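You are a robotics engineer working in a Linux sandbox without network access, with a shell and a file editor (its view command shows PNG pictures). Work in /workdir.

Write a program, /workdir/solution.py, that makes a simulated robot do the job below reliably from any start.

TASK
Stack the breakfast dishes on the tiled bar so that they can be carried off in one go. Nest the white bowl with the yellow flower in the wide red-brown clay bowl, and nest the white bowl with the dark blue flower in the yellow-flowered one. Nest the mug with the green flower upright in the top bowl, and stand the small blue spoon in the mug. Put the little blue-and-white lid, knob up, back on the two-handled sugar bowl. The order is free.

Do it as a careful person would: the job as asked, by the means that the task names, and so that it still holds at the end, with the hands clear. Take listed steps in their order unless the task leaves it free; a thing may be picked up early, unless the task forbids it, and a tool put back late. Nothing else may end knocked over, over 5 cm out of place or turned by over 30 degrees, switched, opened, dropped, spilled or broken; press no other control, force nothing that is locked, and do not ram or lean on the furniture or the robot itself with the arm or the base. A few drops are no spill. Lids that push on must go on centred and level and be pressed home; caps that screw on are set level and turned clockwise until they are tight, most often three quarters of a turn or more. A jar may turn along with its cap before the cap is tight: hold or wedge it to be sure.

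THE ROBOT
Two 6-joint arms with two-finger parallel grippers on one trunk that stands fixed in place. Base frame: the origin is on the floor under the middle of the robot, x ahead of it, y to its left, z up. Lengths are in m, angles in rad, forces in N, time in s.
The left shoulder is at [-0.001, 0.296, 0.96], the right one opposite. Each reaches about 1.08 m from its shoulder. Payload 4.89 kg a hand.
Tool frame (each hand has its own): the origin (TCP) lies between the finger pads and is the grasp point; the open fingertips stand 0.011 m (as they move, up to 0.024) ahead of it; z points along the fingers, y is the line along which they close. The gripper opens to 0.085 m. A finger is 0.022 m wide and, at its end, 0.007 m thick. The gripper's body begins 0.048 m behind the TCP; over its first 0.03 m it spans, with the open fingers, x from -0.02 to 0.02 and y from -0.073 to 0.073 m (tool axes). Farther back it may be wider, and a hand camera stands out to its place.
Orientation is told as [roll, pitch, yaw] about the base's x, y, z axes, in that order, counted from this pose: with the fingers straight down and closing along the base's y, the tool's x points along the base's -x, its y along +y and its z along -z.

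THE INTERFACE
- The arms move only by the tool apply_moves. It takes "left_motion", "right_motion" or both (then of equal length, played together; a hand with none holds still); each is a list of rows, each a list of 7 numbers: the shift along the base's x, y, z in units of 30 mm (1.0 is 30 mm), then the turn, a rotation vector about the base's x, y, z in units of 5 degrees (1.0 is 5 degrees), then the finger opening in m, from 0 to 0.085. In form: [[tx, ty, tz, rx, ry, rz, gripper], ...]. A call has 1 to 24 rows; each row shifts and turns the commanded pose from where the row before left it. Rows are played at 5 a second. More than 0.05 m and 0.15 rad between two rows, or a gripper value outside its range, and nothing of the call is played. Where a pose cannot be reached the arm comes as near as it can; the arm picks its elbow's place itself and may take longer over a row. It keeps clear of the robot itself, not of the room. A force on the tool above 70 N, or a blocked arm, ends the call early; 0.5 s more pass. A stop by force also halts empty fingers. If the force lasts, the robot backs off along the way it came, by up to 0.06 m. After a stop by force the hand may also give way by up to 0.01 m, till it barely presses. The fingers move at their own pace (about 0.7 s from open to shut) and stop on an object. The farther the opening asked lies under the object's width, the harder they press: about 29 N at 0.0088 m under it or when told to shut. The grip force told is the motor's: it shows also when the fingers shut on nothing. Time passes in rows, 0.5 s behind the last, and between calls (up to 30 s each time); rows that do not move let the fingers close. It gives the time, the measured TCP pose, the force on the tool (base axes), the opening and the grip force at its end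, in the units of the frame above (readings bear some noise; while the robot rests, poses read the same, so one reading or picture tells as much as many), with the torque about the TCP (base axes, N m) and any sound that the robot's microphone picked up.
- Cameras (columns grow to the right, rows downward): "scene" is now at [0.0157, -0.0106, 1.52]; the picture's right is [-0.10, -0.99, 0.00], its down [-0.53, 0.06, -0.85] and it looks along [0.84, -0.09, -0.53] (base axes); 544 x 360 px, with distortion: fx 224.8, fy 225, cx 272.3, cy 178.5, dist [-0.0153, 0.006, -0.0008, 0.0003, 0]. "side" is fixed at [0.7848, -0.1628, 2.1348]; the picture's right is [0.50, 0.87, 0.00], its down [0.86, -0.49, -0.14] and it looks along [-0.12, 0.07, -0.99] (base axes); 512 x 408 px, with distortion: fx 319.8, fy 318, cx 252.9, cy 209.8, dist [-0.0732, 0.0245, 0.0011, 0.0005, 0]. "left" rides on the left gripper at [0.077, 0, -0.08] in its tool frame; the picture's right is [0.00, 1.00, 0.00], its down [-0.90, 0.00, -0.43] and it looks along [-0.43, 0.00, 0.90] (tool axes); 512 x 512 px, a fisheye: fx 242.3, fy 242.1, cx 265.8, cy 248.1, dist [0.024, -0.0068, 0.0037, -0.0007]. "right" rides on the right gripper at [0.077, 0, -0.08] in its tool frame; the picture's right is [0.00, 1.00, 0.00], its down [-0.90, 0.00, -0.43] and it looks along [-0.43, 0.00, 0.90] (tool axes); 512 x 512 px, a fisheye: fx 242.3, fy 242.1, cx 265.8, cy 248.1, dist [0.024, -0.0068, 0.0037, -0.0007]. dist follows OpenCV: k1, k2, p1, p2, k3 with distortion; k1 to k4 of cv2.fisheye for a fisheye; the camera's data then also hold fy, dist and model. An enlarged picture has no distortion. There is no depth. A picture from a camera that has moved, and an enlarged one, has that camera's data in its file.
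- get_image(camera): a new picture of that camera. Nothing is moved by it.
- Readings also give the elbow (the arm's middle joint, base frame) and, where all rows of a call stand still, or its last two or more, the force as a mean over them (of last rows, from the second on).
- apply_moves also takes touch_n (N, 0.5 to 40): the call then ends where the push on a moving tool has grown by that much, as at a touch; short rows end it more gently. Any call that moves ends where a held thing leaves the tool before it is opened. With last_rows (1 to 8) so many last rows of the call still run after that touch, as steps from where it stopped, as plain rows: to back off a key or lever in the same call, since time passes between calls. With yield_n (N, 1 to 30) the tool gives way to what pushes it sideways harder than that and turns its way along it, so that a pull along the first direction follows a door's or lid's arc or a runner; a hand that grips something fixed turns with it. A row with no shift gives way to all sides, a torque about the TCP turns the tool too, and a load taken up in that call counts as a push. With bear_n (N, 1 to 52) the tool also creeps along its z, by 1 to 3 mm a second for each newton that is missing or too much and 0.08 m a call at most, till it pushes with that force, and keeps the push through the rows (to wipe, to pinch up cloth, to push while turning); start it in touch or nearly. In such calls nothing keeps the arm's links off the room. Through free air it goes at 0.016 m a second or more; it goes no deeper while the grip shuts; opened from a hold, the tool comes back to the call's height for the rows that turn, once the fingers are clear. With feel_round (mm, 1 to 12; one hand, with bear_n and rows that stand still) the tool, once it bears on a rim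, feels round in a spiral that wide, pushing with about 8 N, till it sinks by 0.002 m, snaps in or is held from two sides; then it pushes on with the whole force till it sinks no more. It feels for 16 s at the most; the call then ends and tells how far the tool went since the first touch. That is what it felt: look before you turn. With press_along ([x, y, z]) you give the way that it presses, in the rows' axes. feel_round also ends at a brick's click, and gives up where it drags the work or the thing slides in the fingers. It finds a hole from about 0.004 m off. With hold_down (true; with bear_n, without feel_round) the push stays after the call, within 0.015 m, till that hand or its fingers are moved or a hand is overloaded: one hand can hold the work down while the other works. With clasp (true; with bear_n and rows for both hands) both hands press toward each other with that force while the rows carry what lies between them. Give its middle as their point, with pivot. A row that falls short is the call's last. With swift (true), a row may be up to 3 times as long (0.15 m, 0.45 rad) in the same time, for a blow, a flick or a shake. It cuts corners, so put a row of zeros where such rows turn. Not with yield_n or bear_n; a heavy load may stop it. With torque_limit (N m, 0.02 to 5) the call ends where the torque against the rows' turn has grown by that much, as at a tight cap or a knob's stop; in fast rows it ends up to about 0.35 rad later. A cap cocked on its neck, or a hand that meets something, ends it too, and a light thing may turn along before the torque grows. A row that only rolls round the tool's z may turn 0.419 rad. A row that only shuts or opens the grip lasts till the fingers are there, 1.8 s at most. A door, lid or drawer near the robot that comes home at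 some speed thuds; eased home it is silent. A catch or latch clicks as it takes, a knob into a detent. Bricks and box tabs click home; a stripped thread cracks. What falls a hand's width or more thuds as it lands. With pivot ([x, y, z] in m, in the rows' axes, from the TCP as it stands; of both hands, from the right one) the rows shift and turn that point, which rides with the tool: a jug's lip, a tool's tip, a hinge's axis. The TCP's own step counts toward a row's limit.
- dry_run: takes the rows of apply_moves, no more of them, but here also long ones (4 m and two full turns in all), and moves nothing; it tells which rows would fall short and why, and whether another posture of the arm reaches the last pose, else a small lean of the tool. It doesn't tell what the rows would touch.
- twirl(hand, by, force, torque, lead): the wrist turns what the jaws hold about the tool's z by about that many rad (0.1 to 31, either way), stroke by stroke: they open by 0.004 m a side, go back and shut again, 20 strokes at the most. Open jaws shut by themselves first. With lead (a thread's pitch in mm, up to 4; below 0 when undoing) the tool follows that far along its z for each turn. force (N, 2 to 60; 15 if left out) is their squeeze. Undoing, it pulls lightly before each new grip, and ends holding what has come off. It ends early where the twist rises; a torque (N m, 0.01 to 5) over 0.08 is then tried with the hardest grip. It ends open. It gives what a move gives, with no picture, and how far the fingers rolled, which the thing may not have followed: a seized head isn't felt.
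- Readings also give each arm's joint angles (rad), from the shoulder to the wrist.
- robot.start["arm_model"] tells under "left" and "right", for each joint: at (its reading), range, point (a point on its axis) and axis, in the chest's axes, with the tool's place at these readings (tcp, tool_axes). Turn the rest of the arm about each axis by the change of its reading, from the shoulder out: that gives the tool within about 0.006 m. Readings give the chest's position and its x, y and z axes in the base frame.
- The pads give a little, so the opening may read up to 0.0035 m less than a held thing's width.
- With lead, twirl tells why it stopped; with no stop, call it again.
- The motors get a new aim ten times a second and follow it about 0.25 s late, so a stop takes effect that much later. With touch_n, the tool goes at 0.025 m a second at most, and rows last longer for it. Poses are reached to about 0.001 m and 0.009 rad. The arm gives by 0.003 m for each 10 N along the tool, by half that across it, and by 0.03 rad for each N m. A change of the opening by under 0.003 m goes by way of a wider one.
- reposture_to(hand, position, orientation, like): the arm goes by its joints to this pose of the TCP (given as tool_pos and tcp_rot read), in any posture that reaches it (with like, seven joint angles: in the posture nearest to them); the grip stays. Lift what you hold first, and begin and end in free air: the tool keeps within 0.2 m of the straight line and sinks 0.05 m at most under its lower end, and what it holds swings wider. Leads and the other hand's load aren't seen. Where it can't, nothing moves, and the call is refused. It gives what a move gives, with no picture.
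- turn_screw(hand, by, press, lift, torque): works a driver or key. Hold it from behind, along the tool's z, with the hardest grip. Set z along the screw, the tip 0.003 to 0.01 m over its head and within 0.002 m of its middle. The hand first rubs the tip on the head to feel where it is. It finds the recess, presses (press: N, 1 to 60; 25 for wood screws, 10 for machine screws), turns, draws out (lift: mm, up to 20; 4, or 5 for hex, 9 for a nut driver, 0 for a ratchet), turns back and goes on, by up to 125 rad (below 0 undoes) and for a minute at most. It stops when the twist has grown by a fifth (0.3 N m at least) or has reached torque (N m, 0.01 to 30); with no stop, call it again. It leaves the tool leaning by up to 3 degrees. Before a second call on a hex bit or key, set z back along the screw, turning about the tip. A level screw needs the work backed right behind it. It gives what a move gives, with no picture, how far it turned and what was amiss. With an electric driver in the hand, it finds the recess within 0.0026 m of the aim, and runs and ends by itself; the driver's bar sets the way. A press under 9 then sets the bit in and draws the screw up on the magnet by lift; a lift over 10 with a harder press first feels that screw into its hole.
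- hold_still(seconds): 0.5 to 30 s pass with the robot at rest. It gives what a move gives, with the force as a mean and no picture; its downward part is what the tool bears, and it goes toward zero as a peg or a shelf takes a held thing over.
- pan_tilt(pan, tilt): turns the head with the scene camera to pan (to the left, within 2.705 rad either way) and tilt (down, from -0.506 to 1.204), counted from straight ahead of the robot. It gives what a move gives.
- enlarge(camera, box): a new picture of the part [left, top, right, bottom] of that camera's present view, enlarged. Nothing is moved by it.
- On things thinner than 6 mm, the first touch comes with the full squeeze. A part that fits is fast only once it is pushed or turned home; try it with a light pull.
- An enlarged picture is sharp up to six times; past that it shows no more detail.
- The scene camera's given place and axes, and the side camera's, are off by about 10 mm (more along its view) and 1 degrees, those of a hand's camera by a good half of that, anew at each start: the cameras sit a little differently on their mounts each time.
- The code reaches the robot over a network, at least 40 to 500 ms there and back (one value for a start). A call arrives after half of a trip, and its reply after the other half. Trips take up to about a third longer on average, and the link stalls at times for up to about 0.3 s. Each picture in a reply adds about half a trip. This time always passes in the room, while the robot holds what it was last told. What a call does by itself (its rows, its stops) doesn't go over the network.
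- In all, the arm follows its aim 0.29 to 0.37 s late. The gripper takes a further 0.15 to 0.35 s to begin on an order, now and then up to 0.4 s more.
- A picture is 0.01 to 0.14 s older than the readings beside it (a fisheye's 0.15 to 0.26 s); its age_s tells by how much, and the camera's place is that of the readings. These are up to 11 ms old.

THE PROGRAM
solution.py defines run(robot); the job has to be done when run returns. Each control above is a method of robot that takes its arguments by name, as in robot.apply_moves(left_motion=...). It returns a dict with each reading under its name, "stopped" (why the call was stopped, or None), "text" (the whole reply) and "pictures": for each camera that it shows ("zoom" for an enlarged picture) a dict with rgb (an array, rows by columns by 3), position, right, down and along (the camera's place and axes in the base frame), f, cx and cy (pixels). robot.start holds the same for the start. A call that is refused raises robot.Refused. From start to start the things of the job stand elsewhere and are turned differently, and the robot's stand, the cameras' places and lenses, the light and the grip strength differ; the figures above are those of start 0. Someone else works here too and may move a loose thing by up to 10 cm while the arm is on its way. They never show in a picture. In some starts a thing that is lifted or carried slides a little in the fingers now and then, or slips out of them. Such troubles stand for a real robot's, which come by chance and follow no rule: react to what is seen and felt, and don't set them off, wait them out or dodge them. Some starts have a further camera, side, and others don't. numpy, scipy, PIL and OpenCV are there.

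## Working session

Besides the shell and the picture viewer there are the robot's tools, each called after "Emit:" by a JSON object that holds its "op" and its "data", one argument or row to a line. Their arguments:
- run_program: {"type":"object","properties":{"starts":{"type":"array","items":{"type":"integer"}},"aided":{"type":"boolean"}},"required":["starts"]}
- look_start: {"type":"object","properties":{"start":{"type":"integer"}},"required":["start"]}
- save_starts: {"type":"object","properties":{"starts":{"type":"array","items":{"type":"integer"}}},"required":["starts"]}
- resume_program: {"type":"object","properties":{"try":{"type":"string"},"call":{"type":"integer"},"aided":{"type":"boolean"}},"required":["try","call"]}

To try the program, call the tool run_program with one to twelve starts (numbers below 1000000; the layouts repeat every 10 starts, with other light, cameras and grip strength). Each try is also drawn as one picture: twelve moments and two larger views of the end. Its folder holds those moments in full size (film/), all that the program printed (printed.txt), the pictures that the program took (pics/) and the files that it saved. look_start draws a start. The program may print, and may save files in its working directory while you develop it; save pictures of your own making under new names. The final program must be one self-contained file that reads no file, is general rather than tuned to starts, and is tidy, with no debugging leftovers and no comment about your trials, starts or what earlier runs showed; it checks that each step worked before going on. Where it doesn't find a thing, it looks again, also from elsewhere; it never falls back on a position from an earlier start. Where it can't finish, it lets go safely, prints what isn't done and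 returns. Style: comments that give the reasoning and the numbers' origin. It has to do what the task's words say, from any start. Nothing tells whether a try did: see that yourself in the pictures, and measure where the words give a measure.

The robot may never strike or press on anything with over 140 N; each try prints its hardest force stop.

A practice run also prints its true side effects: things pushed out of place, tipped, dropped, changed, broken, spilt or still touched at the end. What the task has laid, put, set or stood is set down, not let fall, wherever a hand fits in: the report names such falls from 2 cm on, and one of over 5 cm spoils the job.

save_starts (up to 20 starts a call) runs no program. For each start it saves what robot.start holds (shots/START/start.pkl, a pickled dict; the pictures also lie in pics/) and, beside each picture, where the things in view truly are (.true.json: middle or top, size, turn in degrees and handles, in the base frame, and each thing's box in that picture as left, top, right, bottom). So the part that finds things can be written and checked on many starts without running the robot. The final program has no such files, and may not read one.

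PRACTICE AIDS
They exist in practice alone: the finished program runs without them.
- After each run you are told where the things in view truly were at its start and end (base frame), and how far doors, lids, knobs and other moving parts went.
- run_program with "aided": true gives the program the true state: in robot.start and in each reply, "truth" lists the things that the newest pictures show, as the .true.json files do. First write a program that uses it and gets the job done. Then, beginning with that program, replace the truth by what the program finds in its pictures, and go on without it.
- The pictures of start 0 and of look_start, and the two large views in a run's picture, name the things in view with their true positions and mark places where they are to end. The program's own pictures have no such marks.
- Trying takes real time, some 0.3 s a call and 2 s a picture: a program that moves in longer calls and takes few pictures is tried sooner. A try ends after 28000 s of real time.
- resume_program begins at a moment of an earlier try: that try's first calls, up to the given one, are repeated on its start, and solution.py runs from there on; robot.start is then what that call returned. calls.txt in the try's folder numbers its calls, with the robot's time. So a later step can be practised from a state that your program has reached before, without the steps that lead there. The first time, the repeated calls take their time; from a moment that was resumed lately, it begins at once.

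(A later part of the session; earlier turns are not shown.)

View /tmp/a.png

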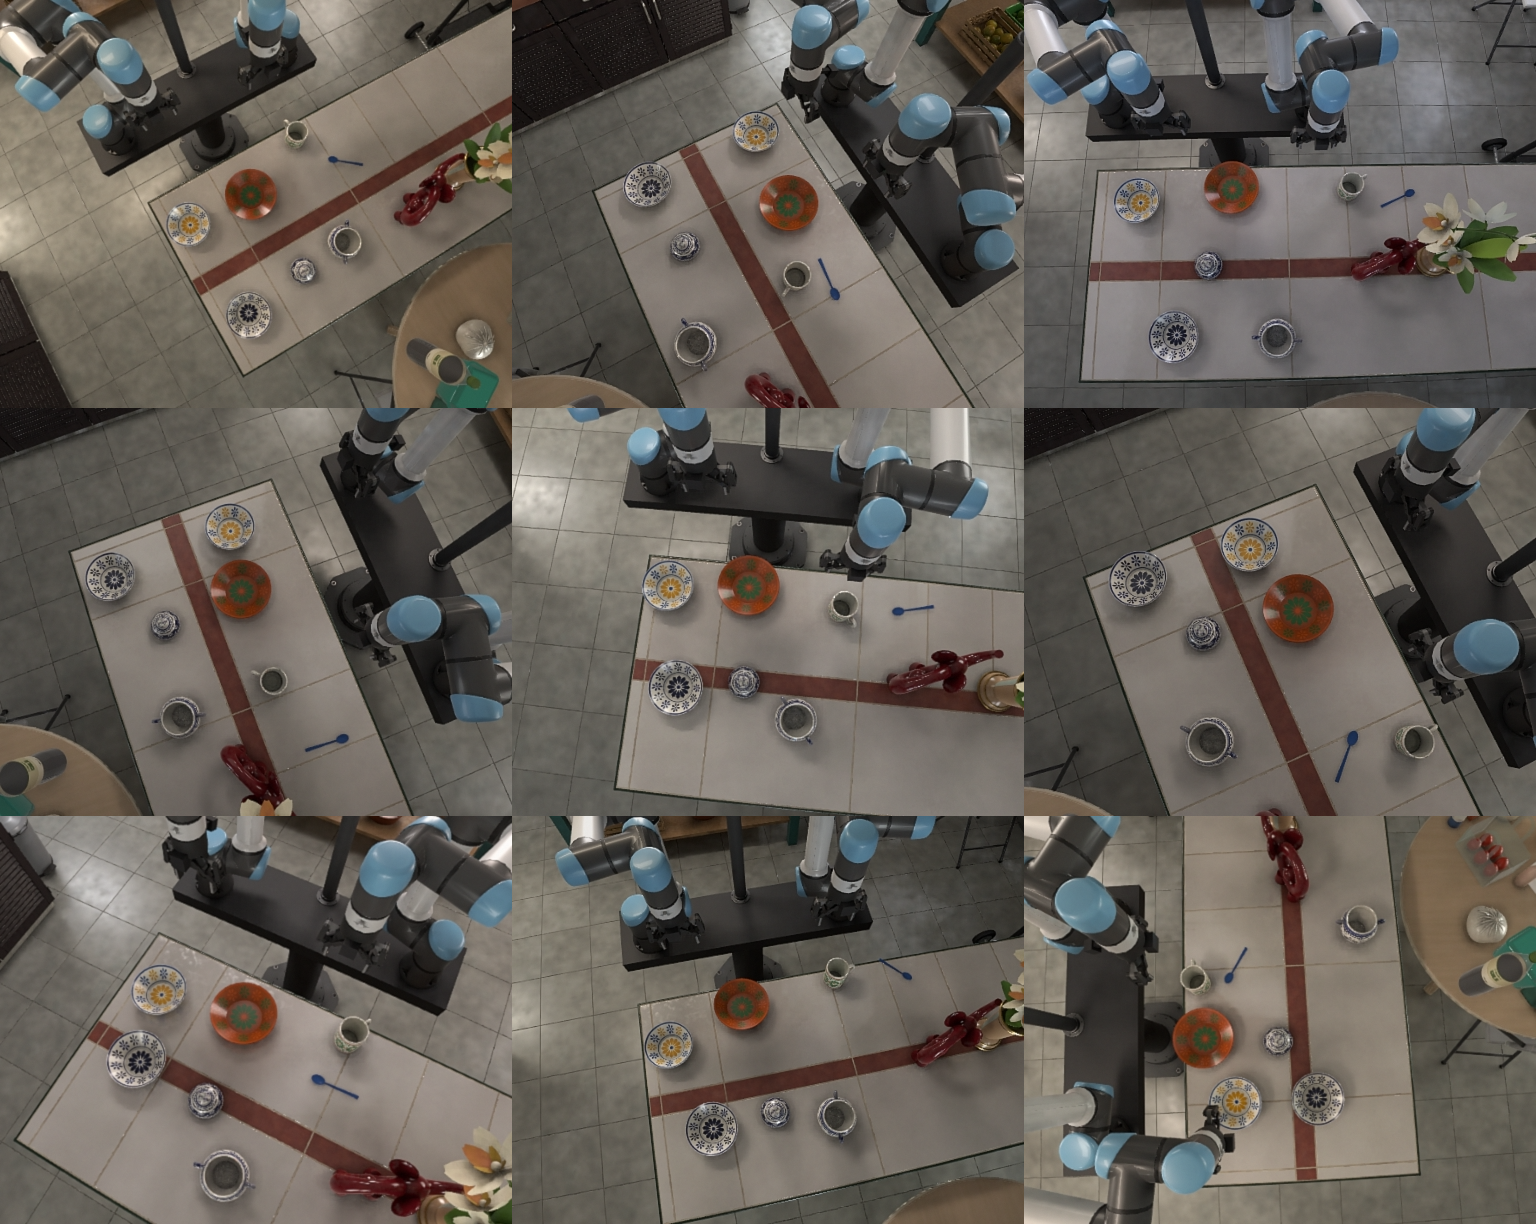

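View /tmp/b.png

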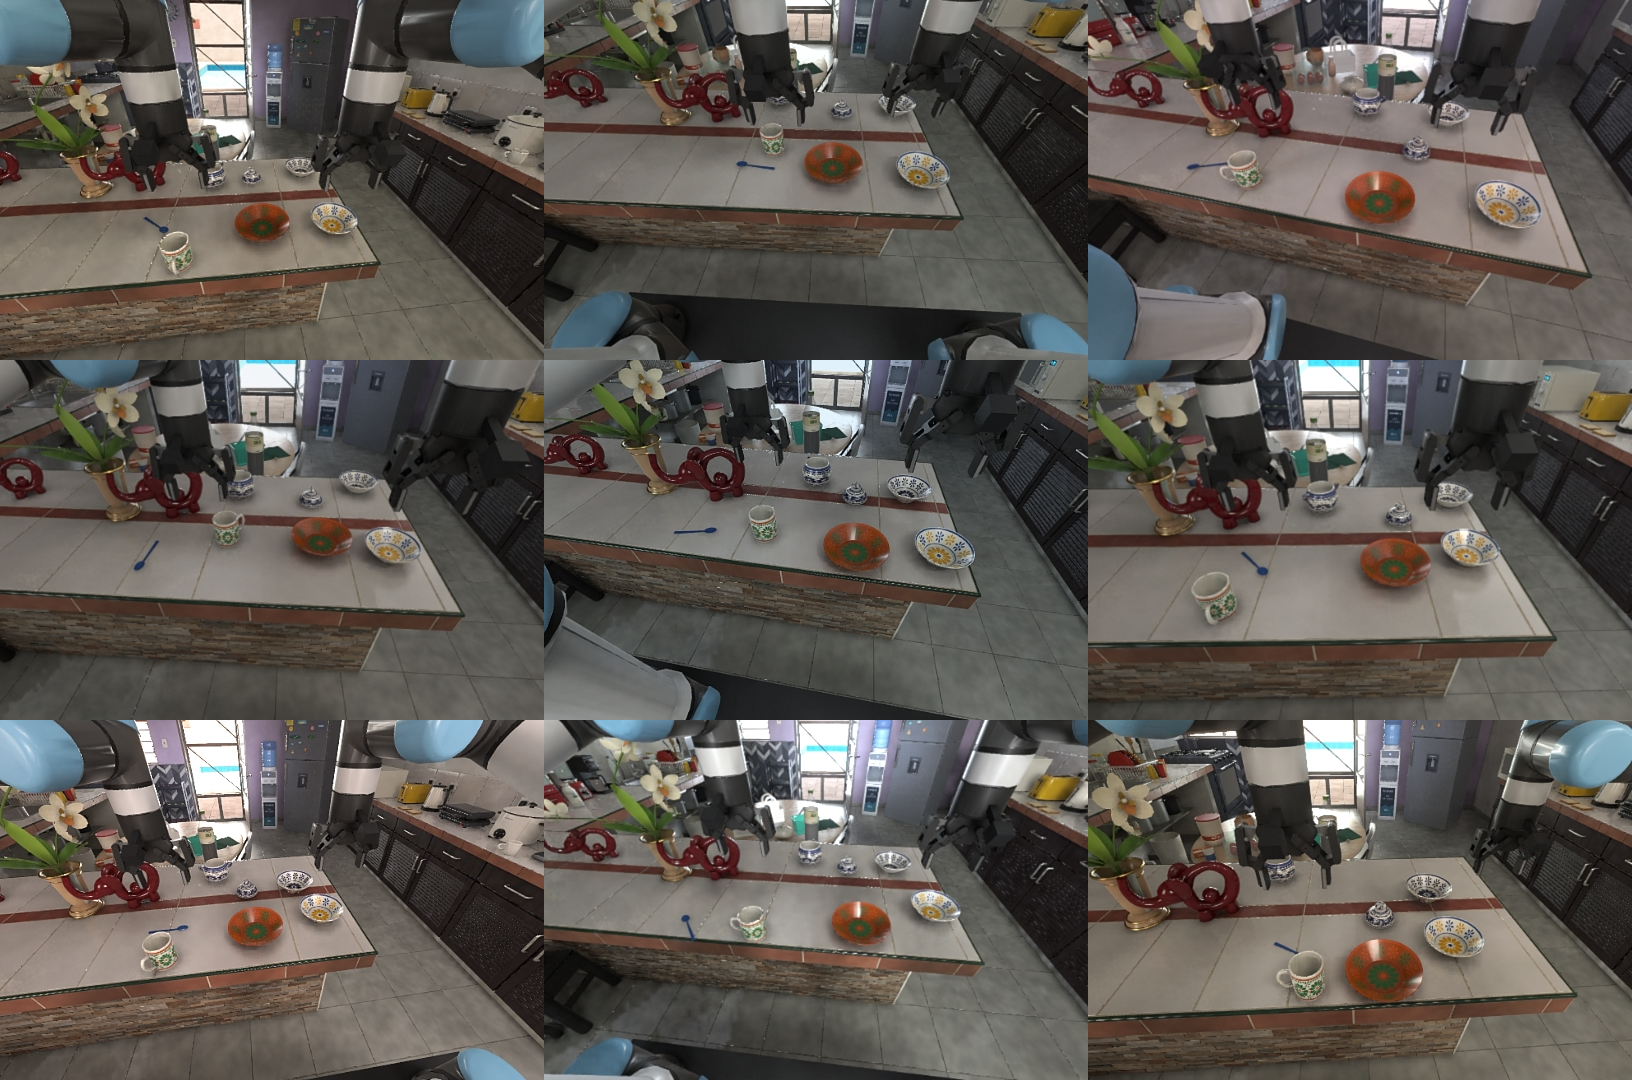

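```bash
mkdir -p /workdir/dev; cd /workdir; cat > dev/base0.py <<'E'
import numpy as np, cv2, pickle, time
from scipy.spatial.transform import Rotation as Rot
R0=np.diag([-1.,1.,-1.])
def pose(rep,h):
    return np.array(rep[h+'_tool_pos']), Rot.from_euler('xyz',rep[h+'_tcp_rot']).as_matrix()@R0
def orient(az,tilt=0,roll=0):
    # fingers lean toward azimuth az by tilt, camera on the side opposite to az (roll 0)
    return (Rot.from_euler('z',az)*Rot.from_euler('y',-tilt)*Rot.from_euler('z',roll)).as_matrix()@R0
class B:
    def __init__(s,robot):
        s.r=robot; s.rep=robot.start; s.g={'left':.085,'right':.085}; s.log=[]
    def go(s,h,p,R=None,g=None,step=.04,astep=.12,**kw):
        p0,Rc=pose(s.rep,h)
        if R is None: R=Rc
        if g is not None: s.g[h]=g
        d=np.array(p)-p0; w=Rot.from_matrix(R@Rc.T).as_rotvec()
        n=int(max(1,np.ceil(np.linalg.norm(d)/step),np.ceil(np.linalg.norm(w)/astep)))
        rows=[list(d/n/.03)+list(np.degrees(w)/n/5)+[s.g[h]] for _ in range(n)]
        for i in range(0,n,24):
            s.rep=s.r.apply_moves(**{h+'_motion':[[float(x) for x in r] for r in rows[i:i+24]]},**kw)
            if s.rep['stopped']: print('STOP',s.rep['stopped']); break
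        p1,R1=pose(s.rep,h)
        print('go',h,np.round(p,4),'err',np.round(p1-p,4),np.round(Rot.from_matrix(R@R1.T).as_rotvec(),4),'t',s.rep['time'],list(s.rep.get('pictures',{})))
        return s.rep
    def keep(s,name,rep):
        s.log.append((name,rep)); pickle.dump(s.log,open('log.pkl','wb'))
E
cat dev/base0.py > solution.py; cat >> solution.py <<'E'
def run(robot):
    b=B(robot)
    print(robot.start.keys())
    r=b.go('right',[0.62,-0.25,1.25],orient(0))
    print(r['text']); print(r.keys())
    r=robot.get_image(camera='right'); print(r['text']); print(r.keys()); b.keep('r0',r)
    r=robot.enlarge(camera='right',box=[156,100,356,300]); print(r['text']); print(r.keys(),{k:(v if k!='rgb' else v.shape) for k,v in r['pictures']['zoom'].items()}); b.keep('r0z',r)
    r=robot.dry_run(right_motion=[[15,0,-8,0,0,0,0.085]]); print(r['text']); print(r.keys())
    r=b.go('left',[0.62,0.2,1.25],orient(0))
    r=robot.get_image(camera='left'); b.keep('l0',r)
    r=robot.hold_still(seconds=1); print(r['text'])
    r=b.go('left',[0.78,0.12,1.10],orient(-0.3,0.6))
    r=robot.get_image(camera='left'); b.keep('l1',r)
    print(r.get('truth'))
    r=robot.enlarge(camera='left',box=[100,100,412,412]); b.keep('l1z',r)
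    r=robot.enlarge(camera='scene',box=[230,150,280,200]); b.keep('sz',r);print({k:(v if k!='rgb' else v.shape) for k,v in r['pictures']['zoom'].items()})
E
```

```text
(no output)
```

Emit:
{"op": "run_program", "data": {
  "starts": [0],
  "aided": true
}}

```text
start 0: the program ran to its end; ended at 9 s after 11 calls; force stops 0; side effects: none; picture: runs/002_start0/film.png
truly, at the start (base frame, m): talavera bowl middle [0.583, -0.306, 0.969], turned 35.0 degrees; talavera bowl middle [0.972, -0.276, 0.969], turned -37.0 degrees; talavera mug middle [0.47, 0.207, 0.986], turned -172.0 degrees; enamel spoon middle [0.664, 0.338, 0.942], turned -129.0 degrees; talavera mug top [0.487, 0.209, 0.944], turned -172.0 degrees; sugar bowl lid middle [0.94, -0.026, 0.974], turned -15.0 degrees; sugar bowl middle [0.922, 0.153, 0.985], turned -34.0 degrees; clay bowl middle [0.598, -0.053, 0.965], turned 18.0 degrees
truly, at the end (base frame, m): talavera bowl middle [0.583, -0.306, 0.969], turned 35.0 degrees; talavera bowl middle [0.972, -0.276, 0.969], turned -37.0 degrees; talavera mug middle [0.47, 0.207, 0.986], turned -172.0 degrees; enamel spoon middle [0.664, 0.338, 0.942], turned -129.0 degrees; talavera mug top [0.487, 0.209, 0.944], turned -172.0 degrees; sugar bowl lid middle [0.94, -0.026, 0.974], turned -15.0 degrees; sugar bowl middle [0.922, 0.153, 0.985], turned -34.0 degrees; clay bowl middle [0.598, -0.053, 0.965], turned 18.0 degrees; ceramic elephant middle [0.92, 0.503, 1.041], turned -66.0 degrees
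ruth', 'pictures'])
go left [0.62 0.2  1.25] err [ 0.0012  0.0007 -0.0011] [ 0.    -0.002  0.   ] t 4.8 []
time: 6.5
left_tool_pos: [0.6211, 0.2007, 1.2487]
left_tcp_rot: [0.0, 0.0, 0.0]
left_force: [0.2, -0.7, -0.4]
left_mean force: [0.02, -0.1, -0.09]
left_ft_torque: [0.01, 0.04, 0.01]
left_grip_width: 0.0854
left_finger_force: 0.0
left_joint angles: [0.148, 0.272, 0.0, 0.983, 1.255, 1.571, 0.148]
left_elbow: [0.1692, 0.3955, 1.3694]
right_tool_pos: [0.6214, -0.2511, 1.25]
right_tcp_rot: [0.002, 0.0, 0.0]
right_force: [0.1, -0.1, 0.2]
right_mean force: [-0.14, -0.01, 0.22]
right_ft_torque: [-0.03, 0.0, -0.01]
right_grip_width: 0.0853
right_finger_force: 0.0
right_joint angles: [0.061, 0.23, 0.0, 1.035, 1.265, 1.569, 0.061]
right_elbow: [0.1555, -0.4087, 1.3735]
chest position: [0.0001, -0.0001, 0.96]
chest axes: [[1.0, 0.0, 0.0], [0.0, 1.0, 0.0], [0.0, 0.0, 1.0]]
head pan, tilt: [-0.103, 0.564]
go left [0.78 0.12 1.1 ] err [-0.0014 -0.0002  0.0008] [-0.0026 -0.0055 -0.0026] t 8.5 []
[{'name': 'talavera bowl', 'centre': [0.583, -0.306, 0.969], 'size': [0.16, 0.16, 0.058], 'yaw': 35.0, 'tilt': 0, 'foot_top_z': [0.94, 0.998]}, {'name': 'talavera bowl', 'centre': [0.972, -0.276, 0.969], 'size': [0.16, 0.16, 0.058], 'yaw': -37.0, 'tilt': 0, 'foot_top_z': [0.94, 0.998]}, {'name': 'talavera mug', 'centre': [0.47, 0.207, 0.986], 'size': [0.115, 0.076, 0.092], 'yaw': -172.0, 'tilt': 0, 'foot_top_z': [0.94, 1.032]}, {'name': 'enamel spoon', 'centre': [0.664, 0.338, 0.942], 'size': [0.141, 0.028, 0.004], 'yaw': -129.0, 'tilt': 0, 'foot_top_z': [0.94, 0.944]}, {'name': 'talavera mug', 'top': [0.487, 0.209, 0.944], 'size': [0.05, 0.05], 'yaw': -172.0}, {'name': 'sugar bowl lid', 'centre': [0.94, -0.026, 0.974], 'size': [0.096, 0.096, 0.068], 'yaw': -15.0, 'tilt': 0, 'foot_top_z': [0.94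, 1.008]}, {'name': 'sugar bowl', 'centre': [0.922, 0.153, 0.985], 'size': [0.163, 0.116, 0.09], 'yaw': -34.0, 'tilt': 0, 'foot_top_z': [0.94, 1.03]}, {'name': 'clay bowl', 'centre': [0.598, -0.053, 0.965], 'size': [0.19, 0.19, 0.05], 'yaw': 18.0, 'tilt': 0, 'foot_top_z': [0.94, 0.99]}, {'name': 'ceramic elephant', 'centre': [0.92, 0.503, 1.041], 'size': [0.317, 0.117, 0.202], 'yaw': -66.0, 'tilt': 0, 'foot_top_z': [0.94, 1.142]}]
{'position': array([ 0.0157, -0.0106,  1.52  ]), 'right': array([-0.1037, -0.9946,  0.    ]), 'down': array([-0.5312,  0.0554, -0.8454]), 'along': array([ 0.8409, -0.0876, -0.5341]), 'f': 1610.5, 'cx': 396.1, 'cy': 203.9, 'age_s': 0.022, 'rgb': (358, 544, 3)}
```

```bash
cd /workdir; ls -R runs/002_start0; cat runs/002_start0/printed.txt | cut -c1-600; cat runs/002_start0/calls.txt
```

```text
runs/002_start0:
calls.txt
film
film.png
log.pkl
pics
printed.txt
solution.py

runs/002_start0/film:
00_0s.png
01_0s.png
02_0s.png
03_7s.png
04_7s.png
05_7s.png
06_7s.png
07_7s.png
08_7s.png
09_9s.png
10_9s.png
11_9s.png

runs/002_start0/pics:
000_left.json
000_left.png
000_right.json
000_right.png
000_scene.json
000_scene.png
000_side.json
000_side.png
002_right.json
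002_right.png
003_zoom.json
003_zoom.png
006_left.json
006_left.png
010_left.json
010_left.png
011_zoom.json
011_zoom.png
012_zoom.json
012_zoom.png
dict_keys(['stopped', 'text', 'time', 'left_tool_pos', 'left_tcp_rot', 'left_force', 'left_ft_torque', 'left_grip_width', 'left_finger_force', 'left_joint angles', 'left_elbow', 'right_tool_pos', 'right_tcp_rot', 'right_force', 'right_ft_torque', 'right_grip_width', 'right_finger_force', 'right_joint angles', 'right_elbow', 'chest position', 'chest axes', 'head pan, tilt', 'truth', 'pictures', 'arm_model'])
go right [ 0.62 -0.25  1.25] err [ 0.001  -0.0009  0.0007] [-0.002 -0.002  0.   ] t 2.4 []
time: 2.4
left_tool_pos: [0.3701, 0.1158, 1.3036]
left_tcp_rot: [0.0, 0.0, 0.0]
left_force: [-0.3, -0.8, 0.2]
left_ft_torque: [0.0, -0.01, 0.0]
left_grip_width: 0.0854
left_finger_force: 0.1
left_joint angles: [0.463, -0.103, 0.0, 1.244, 1.143, 1.571, 0.463]
left_elbow: [0.0199, 0.4302, 1.3843]
right_tool_pos: [0.621, -0.2509, 1.2507]
right_tcp_rot: [0.002, 0.002, 0.0]
right_force: [0.2, 0.7, -0.2]
right_ft_torque: [0.0, 0.03, 0.0]
right_grip_width: 0.0853
right_finger_force: 0.0
right_joint angles: [0.061, 0.23, 0.0, 1.031, 1.26, 1.569, 0.061]
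right_elbow: [0.1564, -0.4073, 1.3737]
right joints allow a turn about the tool's z of: [2.967, -2.967]
chest position: [0.0001, -0.0001, 0.96]
chest axes: [[1.0, 0.0001, 0.0], [-0.0001, 1.0, 0.0], [0.0, 0.0, 1.0]]
head pan, tilt: [-0.103, 0.564]
dict_keys(['stopped', 'text', 'time', 'left_tool_pos', 'left_tcp_rot', 'left_force', 'left_ft_torque', 'left_grip_width', 'left_finger_force', 'left_joint angles', 'left_elbow', 'right_tool_pos', 'right_tcp_rot', 'right_force', 'right_ft_torque', 'right_grip_width', 'right_finger_force', 'right_joint angles', 'right_elbow', "right joints allow a turn about the tool's z of", 'chest position', 'chest axes', 'head pan, tilt', 'truth', 'pictures'])
taken
dict_keys(['stopped', 'text', 'taken', 'truth', 'pictures'])
2.11 times; it has an f, cx and cy of its own
dict_keys(['stopped', 'text', '2.11 times; it has an f, cx and cy of its own', 'truth', 'pictures']) {'position': array([ 0.5455, -0.2518,  1.3307]), 'right': array([ 1.6e-03,  1.0e+00, -8.0e-04]), 'down': array([ 0.9029, -0.001 ,  0.4298]), 'along': array([ 0.4298, -0.0014, -0.9029]), 'f': 510.6, 'cx': 284.2, 'cy': 388.4, 'age_s': 0.228, 'rgb': (512, 512, 3)}
right hand would fall short: row 1 (row 1: joint 3 at its end (1 is at the shoulder); short by 0.229 m and 0.0 rad; no clear posture reaches the last pose from here)
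dict_keys(['stopped', 'text', 'right hand would fall short', 'truth', 'pictures'])
go left [0.62 0.2  1.25] err [ 0.0012  0.0007 -0.0011] [ 0.    -0.002  0.   ] t 4.8 []
time: 6.5
left_tool_pos: [0.6211, 0.2007, 1.2487]
left_tcp_rot: [0.0, 0.0, 0.0]
left_force: [0.2, -0.7, -0.4]
left_mean force: [0.02, -0.1, -0.09]
left_ft_torque: [0.01, 0.04, 0.01]
left_grip_width: 0.0854
left_finger_force: 0.0
left_joint angles: [0.148, 0.272, 0.0, 0.983, 1.255, 1.571, 0.148]
left_elbow: [0.1692, 0.3955, 1.3694]
right_tool_pos: [0.6214, -0.2511, 1.25]
right_tcp_rot: [0.002, 0.0, 0.0]
right_force: [0.1, -0.1, 0.2]
right_mean force: [-0.14, -0.01, 0.22]
right_ft_torque: [-0.03, 0.0, -0.01]
right_grip_width: 0.0853
right_finger_force: 0.0
right_joint angles: [0.061, 0.23, 0.0, 1.035, 1.265, 1.569, 0.061]
right_elbow: [0.1555, -0.4087, 1.3735]
chest position: [0.0001, -0.0001, 0.96]
chest axes: [[1.0, 0.0, 0.0], [0.0, 1.0, 0.0], [0.0, 0.0, 1.0]]
head pan, tilt: [-0.103, 0.564]
go left [0.78 0.12 1.1 ] err [-0.0014 -0.0002  0.0008] [-0.0026 -0.0055 -0.0026] t 8.5 []
[{'name': 'talavera bowl', 'centre': [0.583, -0.306, 0.969], 'size': [0.16, 0.16, 0.058], 'yaw': 35.0, 'tilt': 0, 'foot_top_z': [0.94, 0.998]}, {'name': 'talavera bowl', 'centre': [0.972, -0.276, 0.969], 'size': [0.16, 0.16, 0.058], 'yaw': -37.0, 'tilt': 0, 'foot_top_z': [0.94, 0.998]}, {'name': 'talavera mug', 'centre': [0.47, 0.207, 0.986], 'size': [0.115, 0.076, 0.092], 'yaw': -172.0, 'tilt': 0, 'foot_top_z': [0.94, 1.032]}, {'name': 'enamel spoon', 'centre': [0.664, 0.338, 0.942], 'size': [0.141, 0.028, 0.004], 'yaw': -129.0, 'tilt': 0, 'foot_top_z': [0.94, 0.944]}, {'name': 'talavera mug'
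{'position': array([ 0.0157, -0.0106,  1.52  ]), 'right': array([-0.1037, -0.9946,  0.    ]), 'down': array([-0.5312,  0.0554, -0.8454]), 'along': array([ 0.8409, -0.0876, -0.5341]), 'f': 1610.5, 'cx': 396.1, 'cy': 203.9, 'age_s': 0.022, 'rgb': (358, 544, 3)}
1 2.4 s apply_moves
2 2.5 s get_image
3 2.6 s enlarge
4 2.7 s dry_run
5 4.8 s apply_moves
6 4.9 s get_image
7 6.5 s hold_still
8 8.5 s apply_moves
9 8.6 s get_image
10 8.7 s enlarge
11 8.8 s enlarge
```

View /workdir/runs/002_start0/film.png

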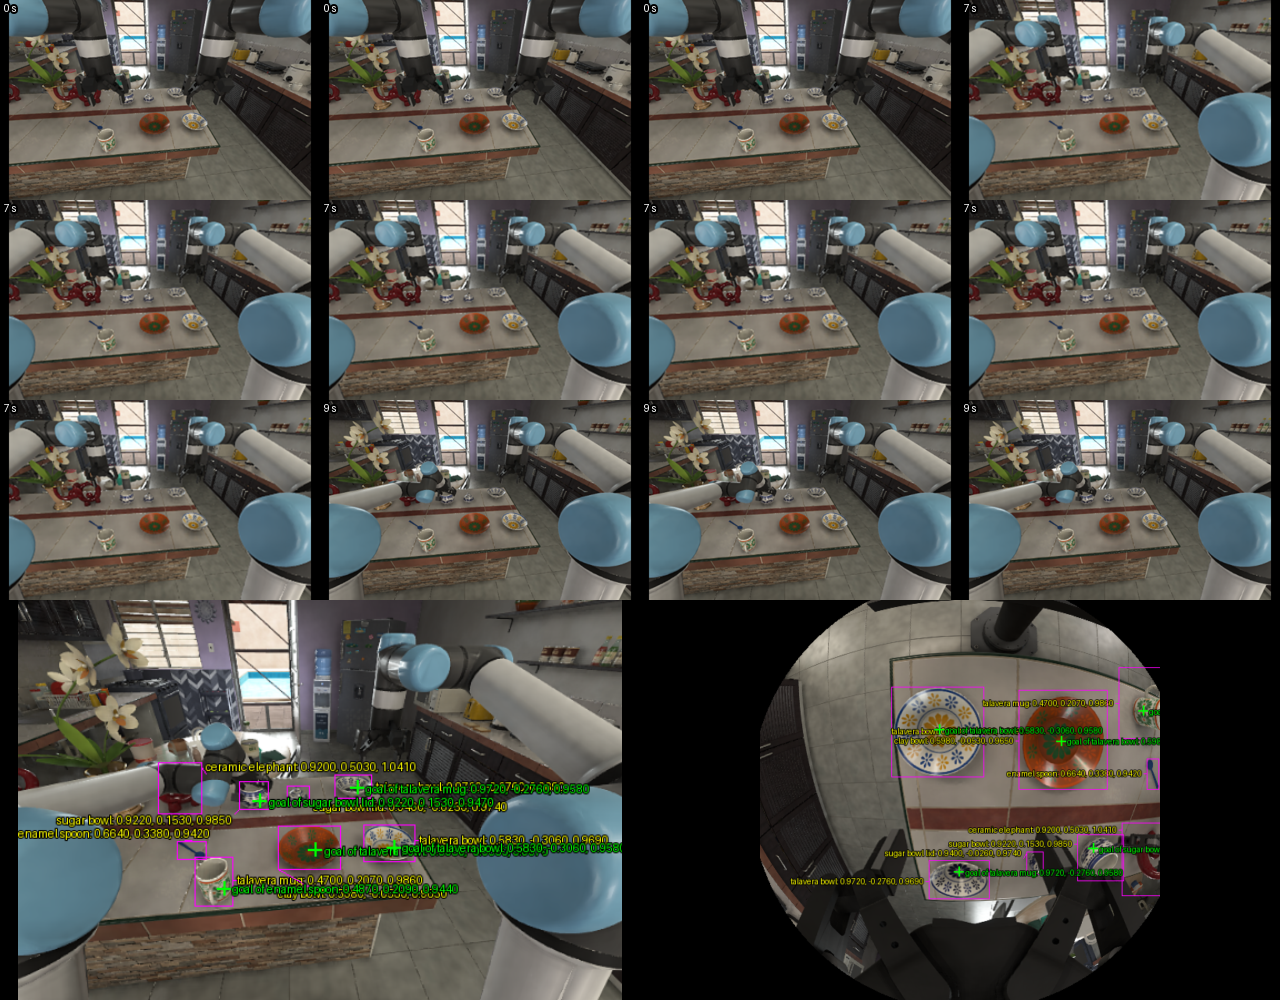

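```bash
cd /workdir/runs/002_start0/pics; python3 -c "
import cv2,numpy as np
ims=[cv2.imread(f) for f in ['002_right.png','003_zoom.png','006_left.png','010_left.png','011_zoom.png','012_zoom.png']]
ims=[cv2.copyMakeBorder(i[:,:512],0,512-i.shape[0],0,0,0) for i in ims]
cv2.imwrite('/tmp/a.png',np.vstack([np.hstack(ims[:3]),np.hstack(ims[3:])]))"; cat 003_zoom.json 002_right.json 011_zoom.json 010_left.json
```

```text
{"position": [0.5455, -0.2518, 1.3307], "right": [0.0016, 1.0, -0.0008], "down": [0.9029, -0.001, 0.4298], "along": [0.4298, -0.0014, -0.9029], "f": 510.6, "cx": 284.2, "cy": 388.4, "age_s": 0.228}{"position": [0.5455, -0.2517, 1.331], "right": [0.0014, 1.0, -0.0008], "down": [0.9033, -0.0009, 0.429], "along": [0.429, -0.0013, -0.9033], "f": 242.3, "cx": 265.8, "cy": 248.1, "fy": 242.1, "dist": [0.024, -0.0068, 0.0037, -0.0007], "model": "fisheye", "age_s": 0.241}{"position": [0.6744, 0.1522, 1.1243], "right": [0.295, 0.9555, 0.0001], "down": [0.4823, -0.149, 0.8632], "along": [0.8248, -0.2546, -0.5048], "f": 281.5, "cx": 278.2, "cy": 237.6, "age_s": 0.193}{"position": [0.6745, 0.1522, 1.1244], "right": [0.2948, 0.9555, 0.0003], "down": [0.4832, -0.1493, 0.8627], "along": [0.8243, -0.2541, -0.5058], "f": 242.3, "cx": 265.8, "cy": 248.1, "fy": 242.1, "dist": [0.024, -0.0068, 0.0037, -0.0007], "model": "fisheye", "age_s": 0.196}
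```

View /tmp/a.png

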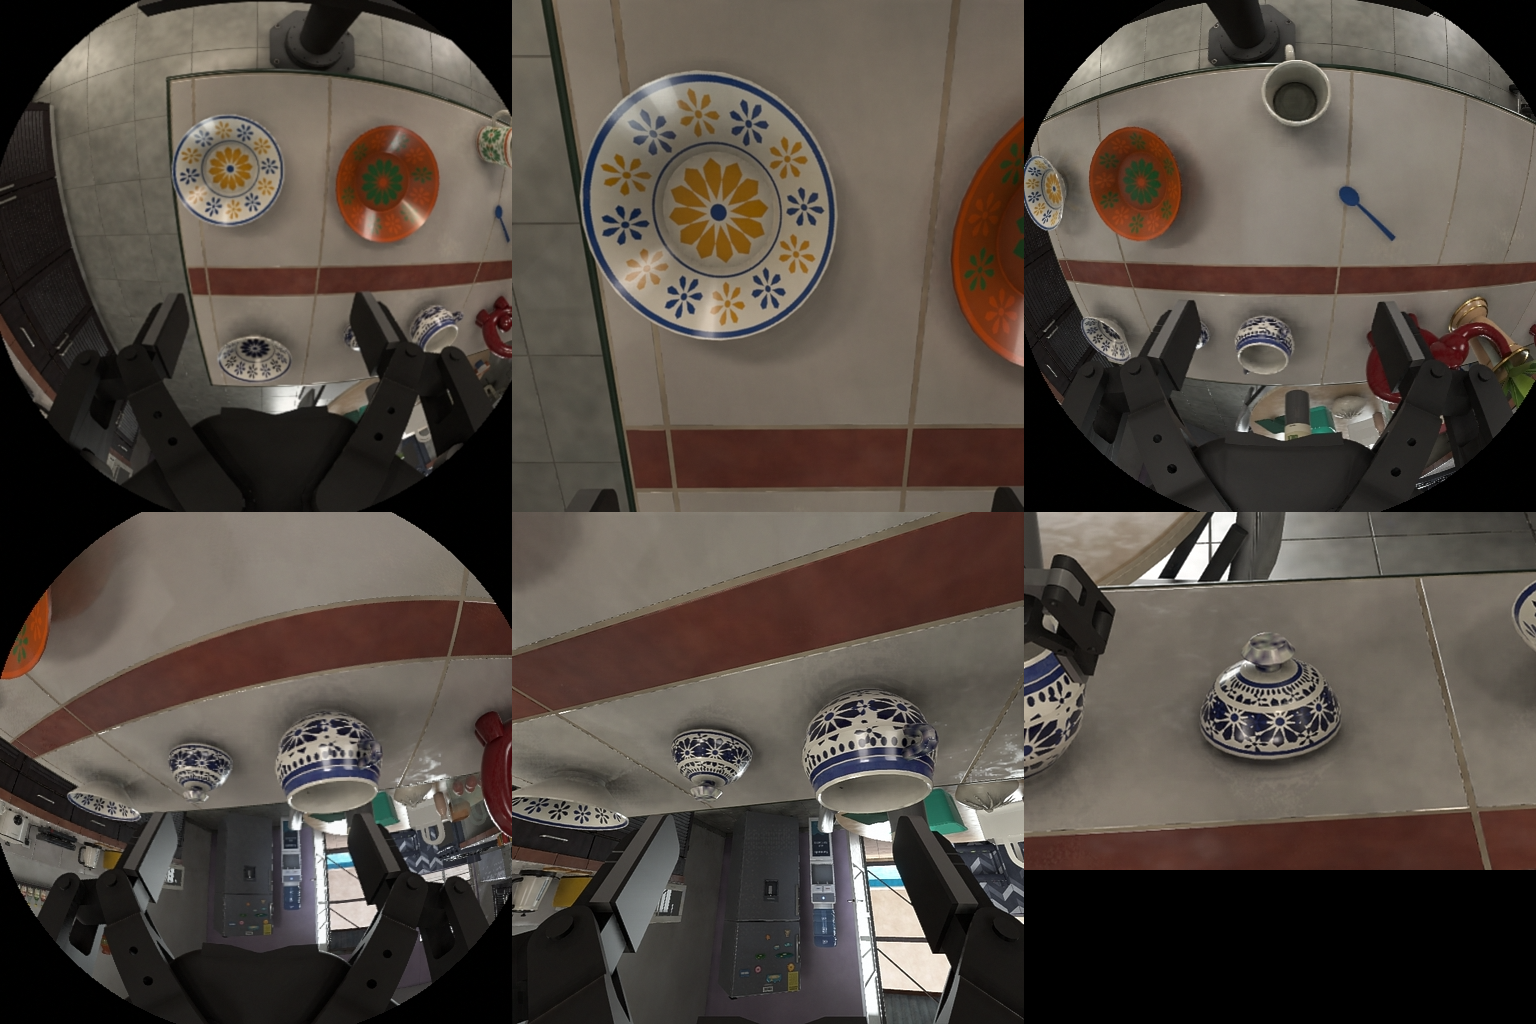

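```bash
cd /workdir; cat > dev/lib0.py <<'E'
import numpy as np, cv2, pickle, time
from scipy.spatial.transform import Rotation as Rot
R0=np.diag([-1.,1.,-1.])
MIR=np.diag([1.,-1.,1.])
def pose(rep,h):
    return np.array(rep[h+'_tool_pos']), Rot.from_euler('xyz',rep[h+'_tcp_rot']).as_matrix()@R0
def orient(az,tilt=0,roll=0):
    return (Rot.from_euler('z',az)*Rot.from_euler('y',-tilt)*Rot.from_euler('z',roll)).as_matrix()@R0
def ik(h,p,R):
    p=np.array(p,float)
    if h=='left': p=MIR@p; R=MIR@R@MIR
    W=p-.242*R[:,2]-np.array([.06,-.42,.96])
    d=np.hypot(W[0],W[1])
    if d<.14: return None
    q1=np.arctan2(W[1],W[0])-np.arcsin(.134/d); rho=np.sqrt(d*d-.134**2)
    M=Rot.from_euler('z',-q1).as_matrix()@R@R0
    phi,a,b=Rot.from_matrix(M).as_euler('YXZ')
    r=rho-.1*np.cos(phi); z=W[2]+.1*np.sin(phi)
    c=(r*r+z*z-.425**2-.392**2)/(2*.425*.392)
    if abs(c)>1: return None
    q4=np.arccos(c); q2=np.arctan2(r,z)-np.arctan2(.392*np.sin(q4),.425+.392*c)
    return np.array([q1,q2,0,q4,q2+q4-phi,np.pi/2-a,-b])
def project(pic,P):
    P=np.asarray(P,float)-pic['position']
    x=P@pic['right']; y=P@pic['down']; z=P@pic['along']
    m=pic.get('model'); 
    if m=='fisheye':
        r=np.hypot(x,y)+1e-12; t=np.arctan2(r,z); k=pic['dist']; t2=t*t
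        s=t*(1+t2*(k[0]+t2*(k[1]+t2*(k[2]+t2*k[3]))))/r
        u,v=x*s,y*s
    else:
        z=np.maximum(z,1e-3); u,v=x/z,y/z
        if m=='radial':
            k=pic['dist']; r2=u*u+v*v; s=1+r2*(k[0]+r2*(k[1]+r2*k[4]))
            u,v=u*s+2*k[2]*u*v+k[3]*(r2+2*u*u), v*s+k[2]*(r2+2*v*v)+2*k[3]*u*v
    return np.stack([pic['f']*u+pic['cx'],pic.get('fy',pic['f'])*v+pic['cy']],-1)
class B:
    def __init__(s,robot):
        s.r=robot; s.rep=robot.start; s.g={'left':.085,'right':.085}; s.log=[]
    def go(s,h,p,R=None,g=None,step=.04,astep=.12,rest=0,**kw):
        p0,Rc=pose(s.rep,h)
        if R is None: R=Rc
        if g is not None: s.g[h]=g
        q=ik(h,p,R)
        if q is None: print('UNREACHABLE',p); return None
        d=np.array(p)-p0; w=Rot.from_matrix(R@Rc.T).as_rotvec()
        n=int(max(1,np.ceil(np.linalg.norm(d)/step),np.ceil(np.linalg.norm(w)/astep)))
        rows=[list(d/n/.03)+list(np.degrees(w)/n/5)+[s.g[h]] for _ in range(n)]+[[0]*6+[s.g[h]]]*rest
        for i in range(0,len(rows),24):
            s.rep=s.r.apply_moves(**{h+'_motion':[[float(x) for x in r] for r in rows[i:i+24]]},**kw)
            if s.rep['stopped']: print('STOP',s.rep['stopped']); break
        p1,R1=pose(s.rep,h)
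        print('go',h,np.round(p,4),'err',np.round(p1-p,4),np.round(Rot.from_matrix(R@R1.T).as_rotvec(),4),'t',s.rep['time'],'F',s.rep[h+'_force'],s.rep.get(h+'_mean force'),s.rep[h+'_ft_torque'],'w',s.rep[h+'_grip_width'],s.rep[h+'_finger_force'],'q',np.round(q,2))
        return s.rep
    def keep(s,name,rep):
        s.log.append((name,rep,s.rep)); pickle.dump(s.log,open('log.pkl','wb'))
    def shot(s,name,cam):
        r=s.r.get_image(camera=cam); s.keep(name,r); return r['pictures'][cam]
    def zoom(s,name,cam,pic,P,rad):
        P=np.array(P); c=project(pic,P); dist=np.linalg.norm(P-pic['position']); k=max(43,pic['f']*rad/dist*1.15)
        H,W=pic['rgb'].shape[:2]
        box=[int(max(0,c[0]-k)),int(max(0,c[1]-k)),int(min(W,c[0]+k)),int(min(H,c[1]+k))]
        r=s.r.enlarge(camera=cam,box=box); s.keep(name,r); return r['pictures']['zoom']
E
python3 - <<'E'
import sys; sys.path.insert(0,'/workdir/dev')
from lib0 import *
for s in range(3):
    st=pickle.load(open(f'/workdir/shots/{s}/start.pkl','rb'))
    for h in('left','right'): print(np.round(ik(h,*pose(st,h)),3),st[h+'_joint angles'])
L=pickle.load(open('/workdir/runs/002_start0/log.pkl','rb'))
E
cat dev/lib0.py > solution.py; cat >> solution.py <<'E'
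def run(robot):
    b=B(robot)
    Y=np.array([.583,-.306,.969]);C=np.array([.598,-.053,.965]);M=np.array([.487,.209,.986]);S=np.array([.664,.338,.942]);L=np.array([.94,-.026,.974]);U=np.array([.922,.153,.985]);BL=np.array([.972,-.276,.969])
    # calibration views
    for i,(p,R) in enumerate([([.62,-.2,1.22],orient(0)),([.6,-.12,1.22],orient(1.4)),([.6,-.25,1.15],orient(-1.4)),([.5,-.2,1.2],orient(-2.4)),([.6,-.2,1.2],orient(-1,-.3)),([.62,-.2,1.2],orient(0,.4)),([.65,-.2,1.12],orient(0,-.3))]):
        b.go('right',p,R,rest=3); pic=b.shot(f'cr{i}','right')
        if i==0:
            for k in range(3): b.go('right',pose(b.rep,'right')[0],pose(b.rep,'right')[1],rest=2)
        if i==6:
            b.zoom('Ytop','right',pic,Y,.09); b.zoom('Ctop','right',pic,C,.1)
    b.go('right',[.62,-.25,1.2],orient(0))
    b.go('right',[.86,-.28,1.12],orient(0.1,.6)); b.go('right',[.86,-.28,1.0],orient(0.1,.6),rest=3); pic=b.shot('rB','right'); b.zoom('Bside','right',pic,BL,.09)
    b.go('right',[.84,-.2,1.06],orient(0.6,.6)); b.go('right',[.86,-.13,1.0],orient(0.9,.6),rest=3); pic=b.shot('rL','right'); b.zoom('Lside','right',pic,L,.06);  b.zoom('Uside0','right',pic,U,.09)
    b.go('right',[.86,-.13,1.15],orient(0.9,.6)); b.go('right',[.5,-.4,1.25],orient(0))
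    for i,(p,R) in enumerate([([.62,.1,1.22],orient(0)),([.6,.05,1.22],orient(-1.4)),([.6,.15,1.17],orient(1.4)),([.5,.1,1.2],orient(2.4)),([.6,.1,1.2],orient(1,-.3)),([.62,.1,1.2],orient(0,.4)),([.6,.2,1.16],orient(0,-.2))]):
        b.go('left',p,R,rest=3); pic=b.shot(f'cl{i}','left')
        if i==6: b.zoom('Mtop','left',pic,M,.08); b.zoom('Stop','left',pic,S,.08)
    b.go('left',[.8,.17,1.12],orient(-0.1,.6)); b.go('left',[.8,.17,1.01],orient(-0.1,.6),rest=3); pic=b.shot('lU','left'); b.zoom('Uside','left',pic,U,.09)
    b.go('left',[.9,.16,1.17],orient(-0.1,.5),rest=3); pic=b.shot('lU2','left'); b.zoom('Utop','left',pic,U,.09)
    b.go('left',[.63,.15,1.15],orient(-1.5,.5)); b.go('left',[.63,.1,1.0],orient(-1.6,.5),rest=3); pic=b.shot('lC','left'); b.zoom('Cside','left',pic,C,.11)
    b.go('left',[.63,.15,1.15],orient(-1.5,.5)); b.go('left',[.52,.35,1.15],orient(-1.7,.5)); b.go('left',[.52,.33,1.01],orient(-1.7,.5),rest=3); pic=b.shot('lM','left'); b.zoom('Mside','left',pic,M,.08)
    b.go('left',[.52,.35,1.15],orient(-1.7,.5))
    pic=b.shot('scene','scene')
E
```

```text
[ 0.462 -0.102  0.     1.245  1.143  1.571  0.462] [0.463, -0.101, 0.0, 1.244, 1.143, 1.571, 0.463]
[ 0.292 -0.288  0.     1.375  1.088  1.569  0.292] [0.293, -0.288, 0.0, 1.375, 1.089, 1.569, 0.293]
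[ 0.495 -0.105  0.     1.386  1.281  1.571  0.495] [0.496, -0.105, 0.0, 1.386, 1.281, 1.571, 0.496]
[ 0.253 -0.129  0.     1.436  1.309  1.571  0.253] [0.253, -0.129, 0.0, 1.436, 1.309, 1.571, 0.253]
[-0.229 -0.305  0.     1.538  1.233  1.571 -0.229] [-0.229, -0.305, 0.0, 1.538, 1.232, 1.571, -0.229]
[0.583 0.025 0.    1.193 1.218 1.571 0.583] [0.583, 0.024, 0.0, 1.192, 1.216, 1.571, 0.583]
```

Emit:
{"op": "run_program", "data": {
  "starts": [0],
  "aided": true
}}

```text
start 0: the program ran to its end; ended at 94 s after 67 calls; force stops 0; side effects: none; picture: runs/003_start0/film.png
truly, at the start (base frame, m): talavera bowl middle [0.583, -0.306, 0.969], turned 35.0 degrees; talavera bowl middle [0.972, -0.276, 0.969], turned -37.0 degrees; talavera mug middle [0.47, 0.207, 0.986], turned -172.0 degrees; enamel spoon middle [0.664, 0.338, 0.942], turned -129.0 degrees; talavera mug top [0.487, 0.209, 0.944], turned -172.0 degrees; sugar bowl lid middle [0.94, -0.026, 0.974], turned -15.0 degrees; sugar bowl middle [0.922, 0.153, 0.985], turned -34.0 degrees; clay bowl middle [0.598, -0.053, 0.965], turned 18.0 degrees
truly, at the end (base frame, m): talavera bowl middle [0.583, -0.306, 0.969], turned 35.0 degrees; talavera bowl middle [0.972, -0.276, 0.969], turned -37.0 degrees; talavera mug middle [0.47, 0.207, 0.986], turned -172.0 degrees; enamel spoon middle [0.664, 0.338, 0.942], turned -129.0 degrees; talavera mug top [0.487, 0.209, 0.944], turned -172.0 degrees; sugar bowl lid middle [0.94, -0.026, 0.974], turned -15.0 degrees; sugar bowl middle [0.922, 0.153, 0.985], turned -34.0 degrees; ceramic elephant middle [0.92, 0.503, 1.041], turned -66.0 degrees
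 0.0015 -0.0004] [-0.0001  0.0028 -0.002 ] t 63.3 F [0.6, 0.3, 0.1] [-0.11, -0.08, 0.1] [0.02, -0.02, 0.0] w 0.0854 0.1 q [0.38 0.09 0.   1.33 1.42 1.57 2.78]
go left [0.6 0.1 1.2] err [ 0.0007 -0.0003 -0.0002] [-0.0065  0.0065  0.0014] t 67.1 F [0.5, 0.5, -0.7] [-0.12, 0.14, 0.39] [0.02, -0.02, -0.03] w 0.0854 0.1 q [0.21 0.33 0.   1.04 1.26 1.29 1.19]
go left [0.62 0.1  1.2 ] err [-0.0004 -0.0007 -0.0005] [ 0.0018 -0.002  -0.0002] t 70.6 F [0.3, 0.3, -0.3] [0.09, 0.14, 0.14] [0.0, 0.02, -0.03] w 0.0854 0.1 q [0.36 0.15 0.   1.4  1.93 1.71 0.34]
go left [0.6  0.2  1.16] err [-0.0014 -0.001   0.0001] [ 0.001  -0.001   0.0028] t 73.1 F [0.1, -1.1, 0.8] [-0.51, 0.14, 0.08] [-0.02, 0.0, 0.0] w 0.0854 0.1 q [0.14 0.3  0.   1.14 1.24 1.54 0.14]
go left [0.8  0.17 1.12] err [ 0.0005  0.002  -0.0006] [-0.003  -0.0047 -0.0037] t 75.7 F [-1.3, 0.0, 0.5] None [0.0, 0.01, -0.02] w 0.0854 0.0 q [0.16 0.41 0.   1.38 2.39 1.61 0.05]
go left [0.8  0.17 1.01] err [ 0.0002 -0.0006  0.0008] [-0.0021  0.0042 -0.0057] t 77.6 F [-1.1, 0.4, 0.4] [-0.06, -0.14, -0.46] [-0.02, 0.04, 0.04] w 0.0854 0.0 q [0.16 0.5  0.   1.55 2.65 1.61 0.05]
go left [0.9  0.16 1.17] err [ 0.001  -0.0016 -0.001 ] [0.002  0.0028 0.001 ] t 80.2 F [-0.1, -1.0, -0.3] [0.13, -0.17, 0.28] [-0.01, 0.02, -0.02] w 0.0854 0.0 q [0.15 0.71 0.   0.72 1.93 1.6  0.05]
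go left [0.63 0.15 1.15] err [0.0005 0.0009 0.0012] [-0.0039 -0.002   0.004 ] t 83.6 F [-0.8, 0.5, 0.7] None [0.0, -0.02, 0.01] w 0.0854 0.1 q [ 0.04  0.18  0.    1.45  1.68  1.07 -1.45]
go left [0.63 0.1  1.  ] err [-0.0009  0.0019 -0.0002] [ 0.0011  0.0035 -0.0029] t 85.8 F [0.5, 0.2, -0.3] [0.27, -0.09, -0.53] [0.01, 0.0, -0.02] w 0.0854 0.0 q [ 0.12  0.32  0.    1.66  2.03  1.07 -1.47]
go left [0.63 0.15 1.15] err [-0.0001 -0.0014 -0.0009] [0.0029 0.002  0.002 ] t 87.6 F [-0.5, 0.3, 0.1] None [-0.03, 0.01, -0.02] w 0.0854 0.2 q [ 0.04  0.18  0.    1.45  1.68  1.07 -1.45]
go left [0.52 0.35 1.15] err [-0.0017 -0.0013  0.0006] [-0.0035 -0.004  -0.0006] t 89.7 F [0.0, -0.5, 0.7] None [0.03, -0.02, 0.02] w 0.0854 0.1 q [-0.38 -0.07  0.    1.63  1.3   1.14 -2.14]
go left [0.52 0.33 1.01] err [0.0013 0.0014 0.0001] [-0.0012 -0.0016  0.003 ] t 91.8 F [0.3, -0.9, 0.2] [0.38, 0.09, -0.23] [0.02, 0.0, -0.02] w 0.0854 0.1 q [-0.34 -0.02  0.    1.95  1.69  1.13 -2.09]
go left [0.52 0.35 1.15] err [ 0.0005  0.     -0.0003] [-0.002   0.0003  0.    ] t 93.7 F [-0.4, 1.3, -0.2] None [0.03, -0.04, 0.01] w 0.0854 0.0 q [-0.38 -0.07  0.    1.63  1.3   1.14 -2.14]
```

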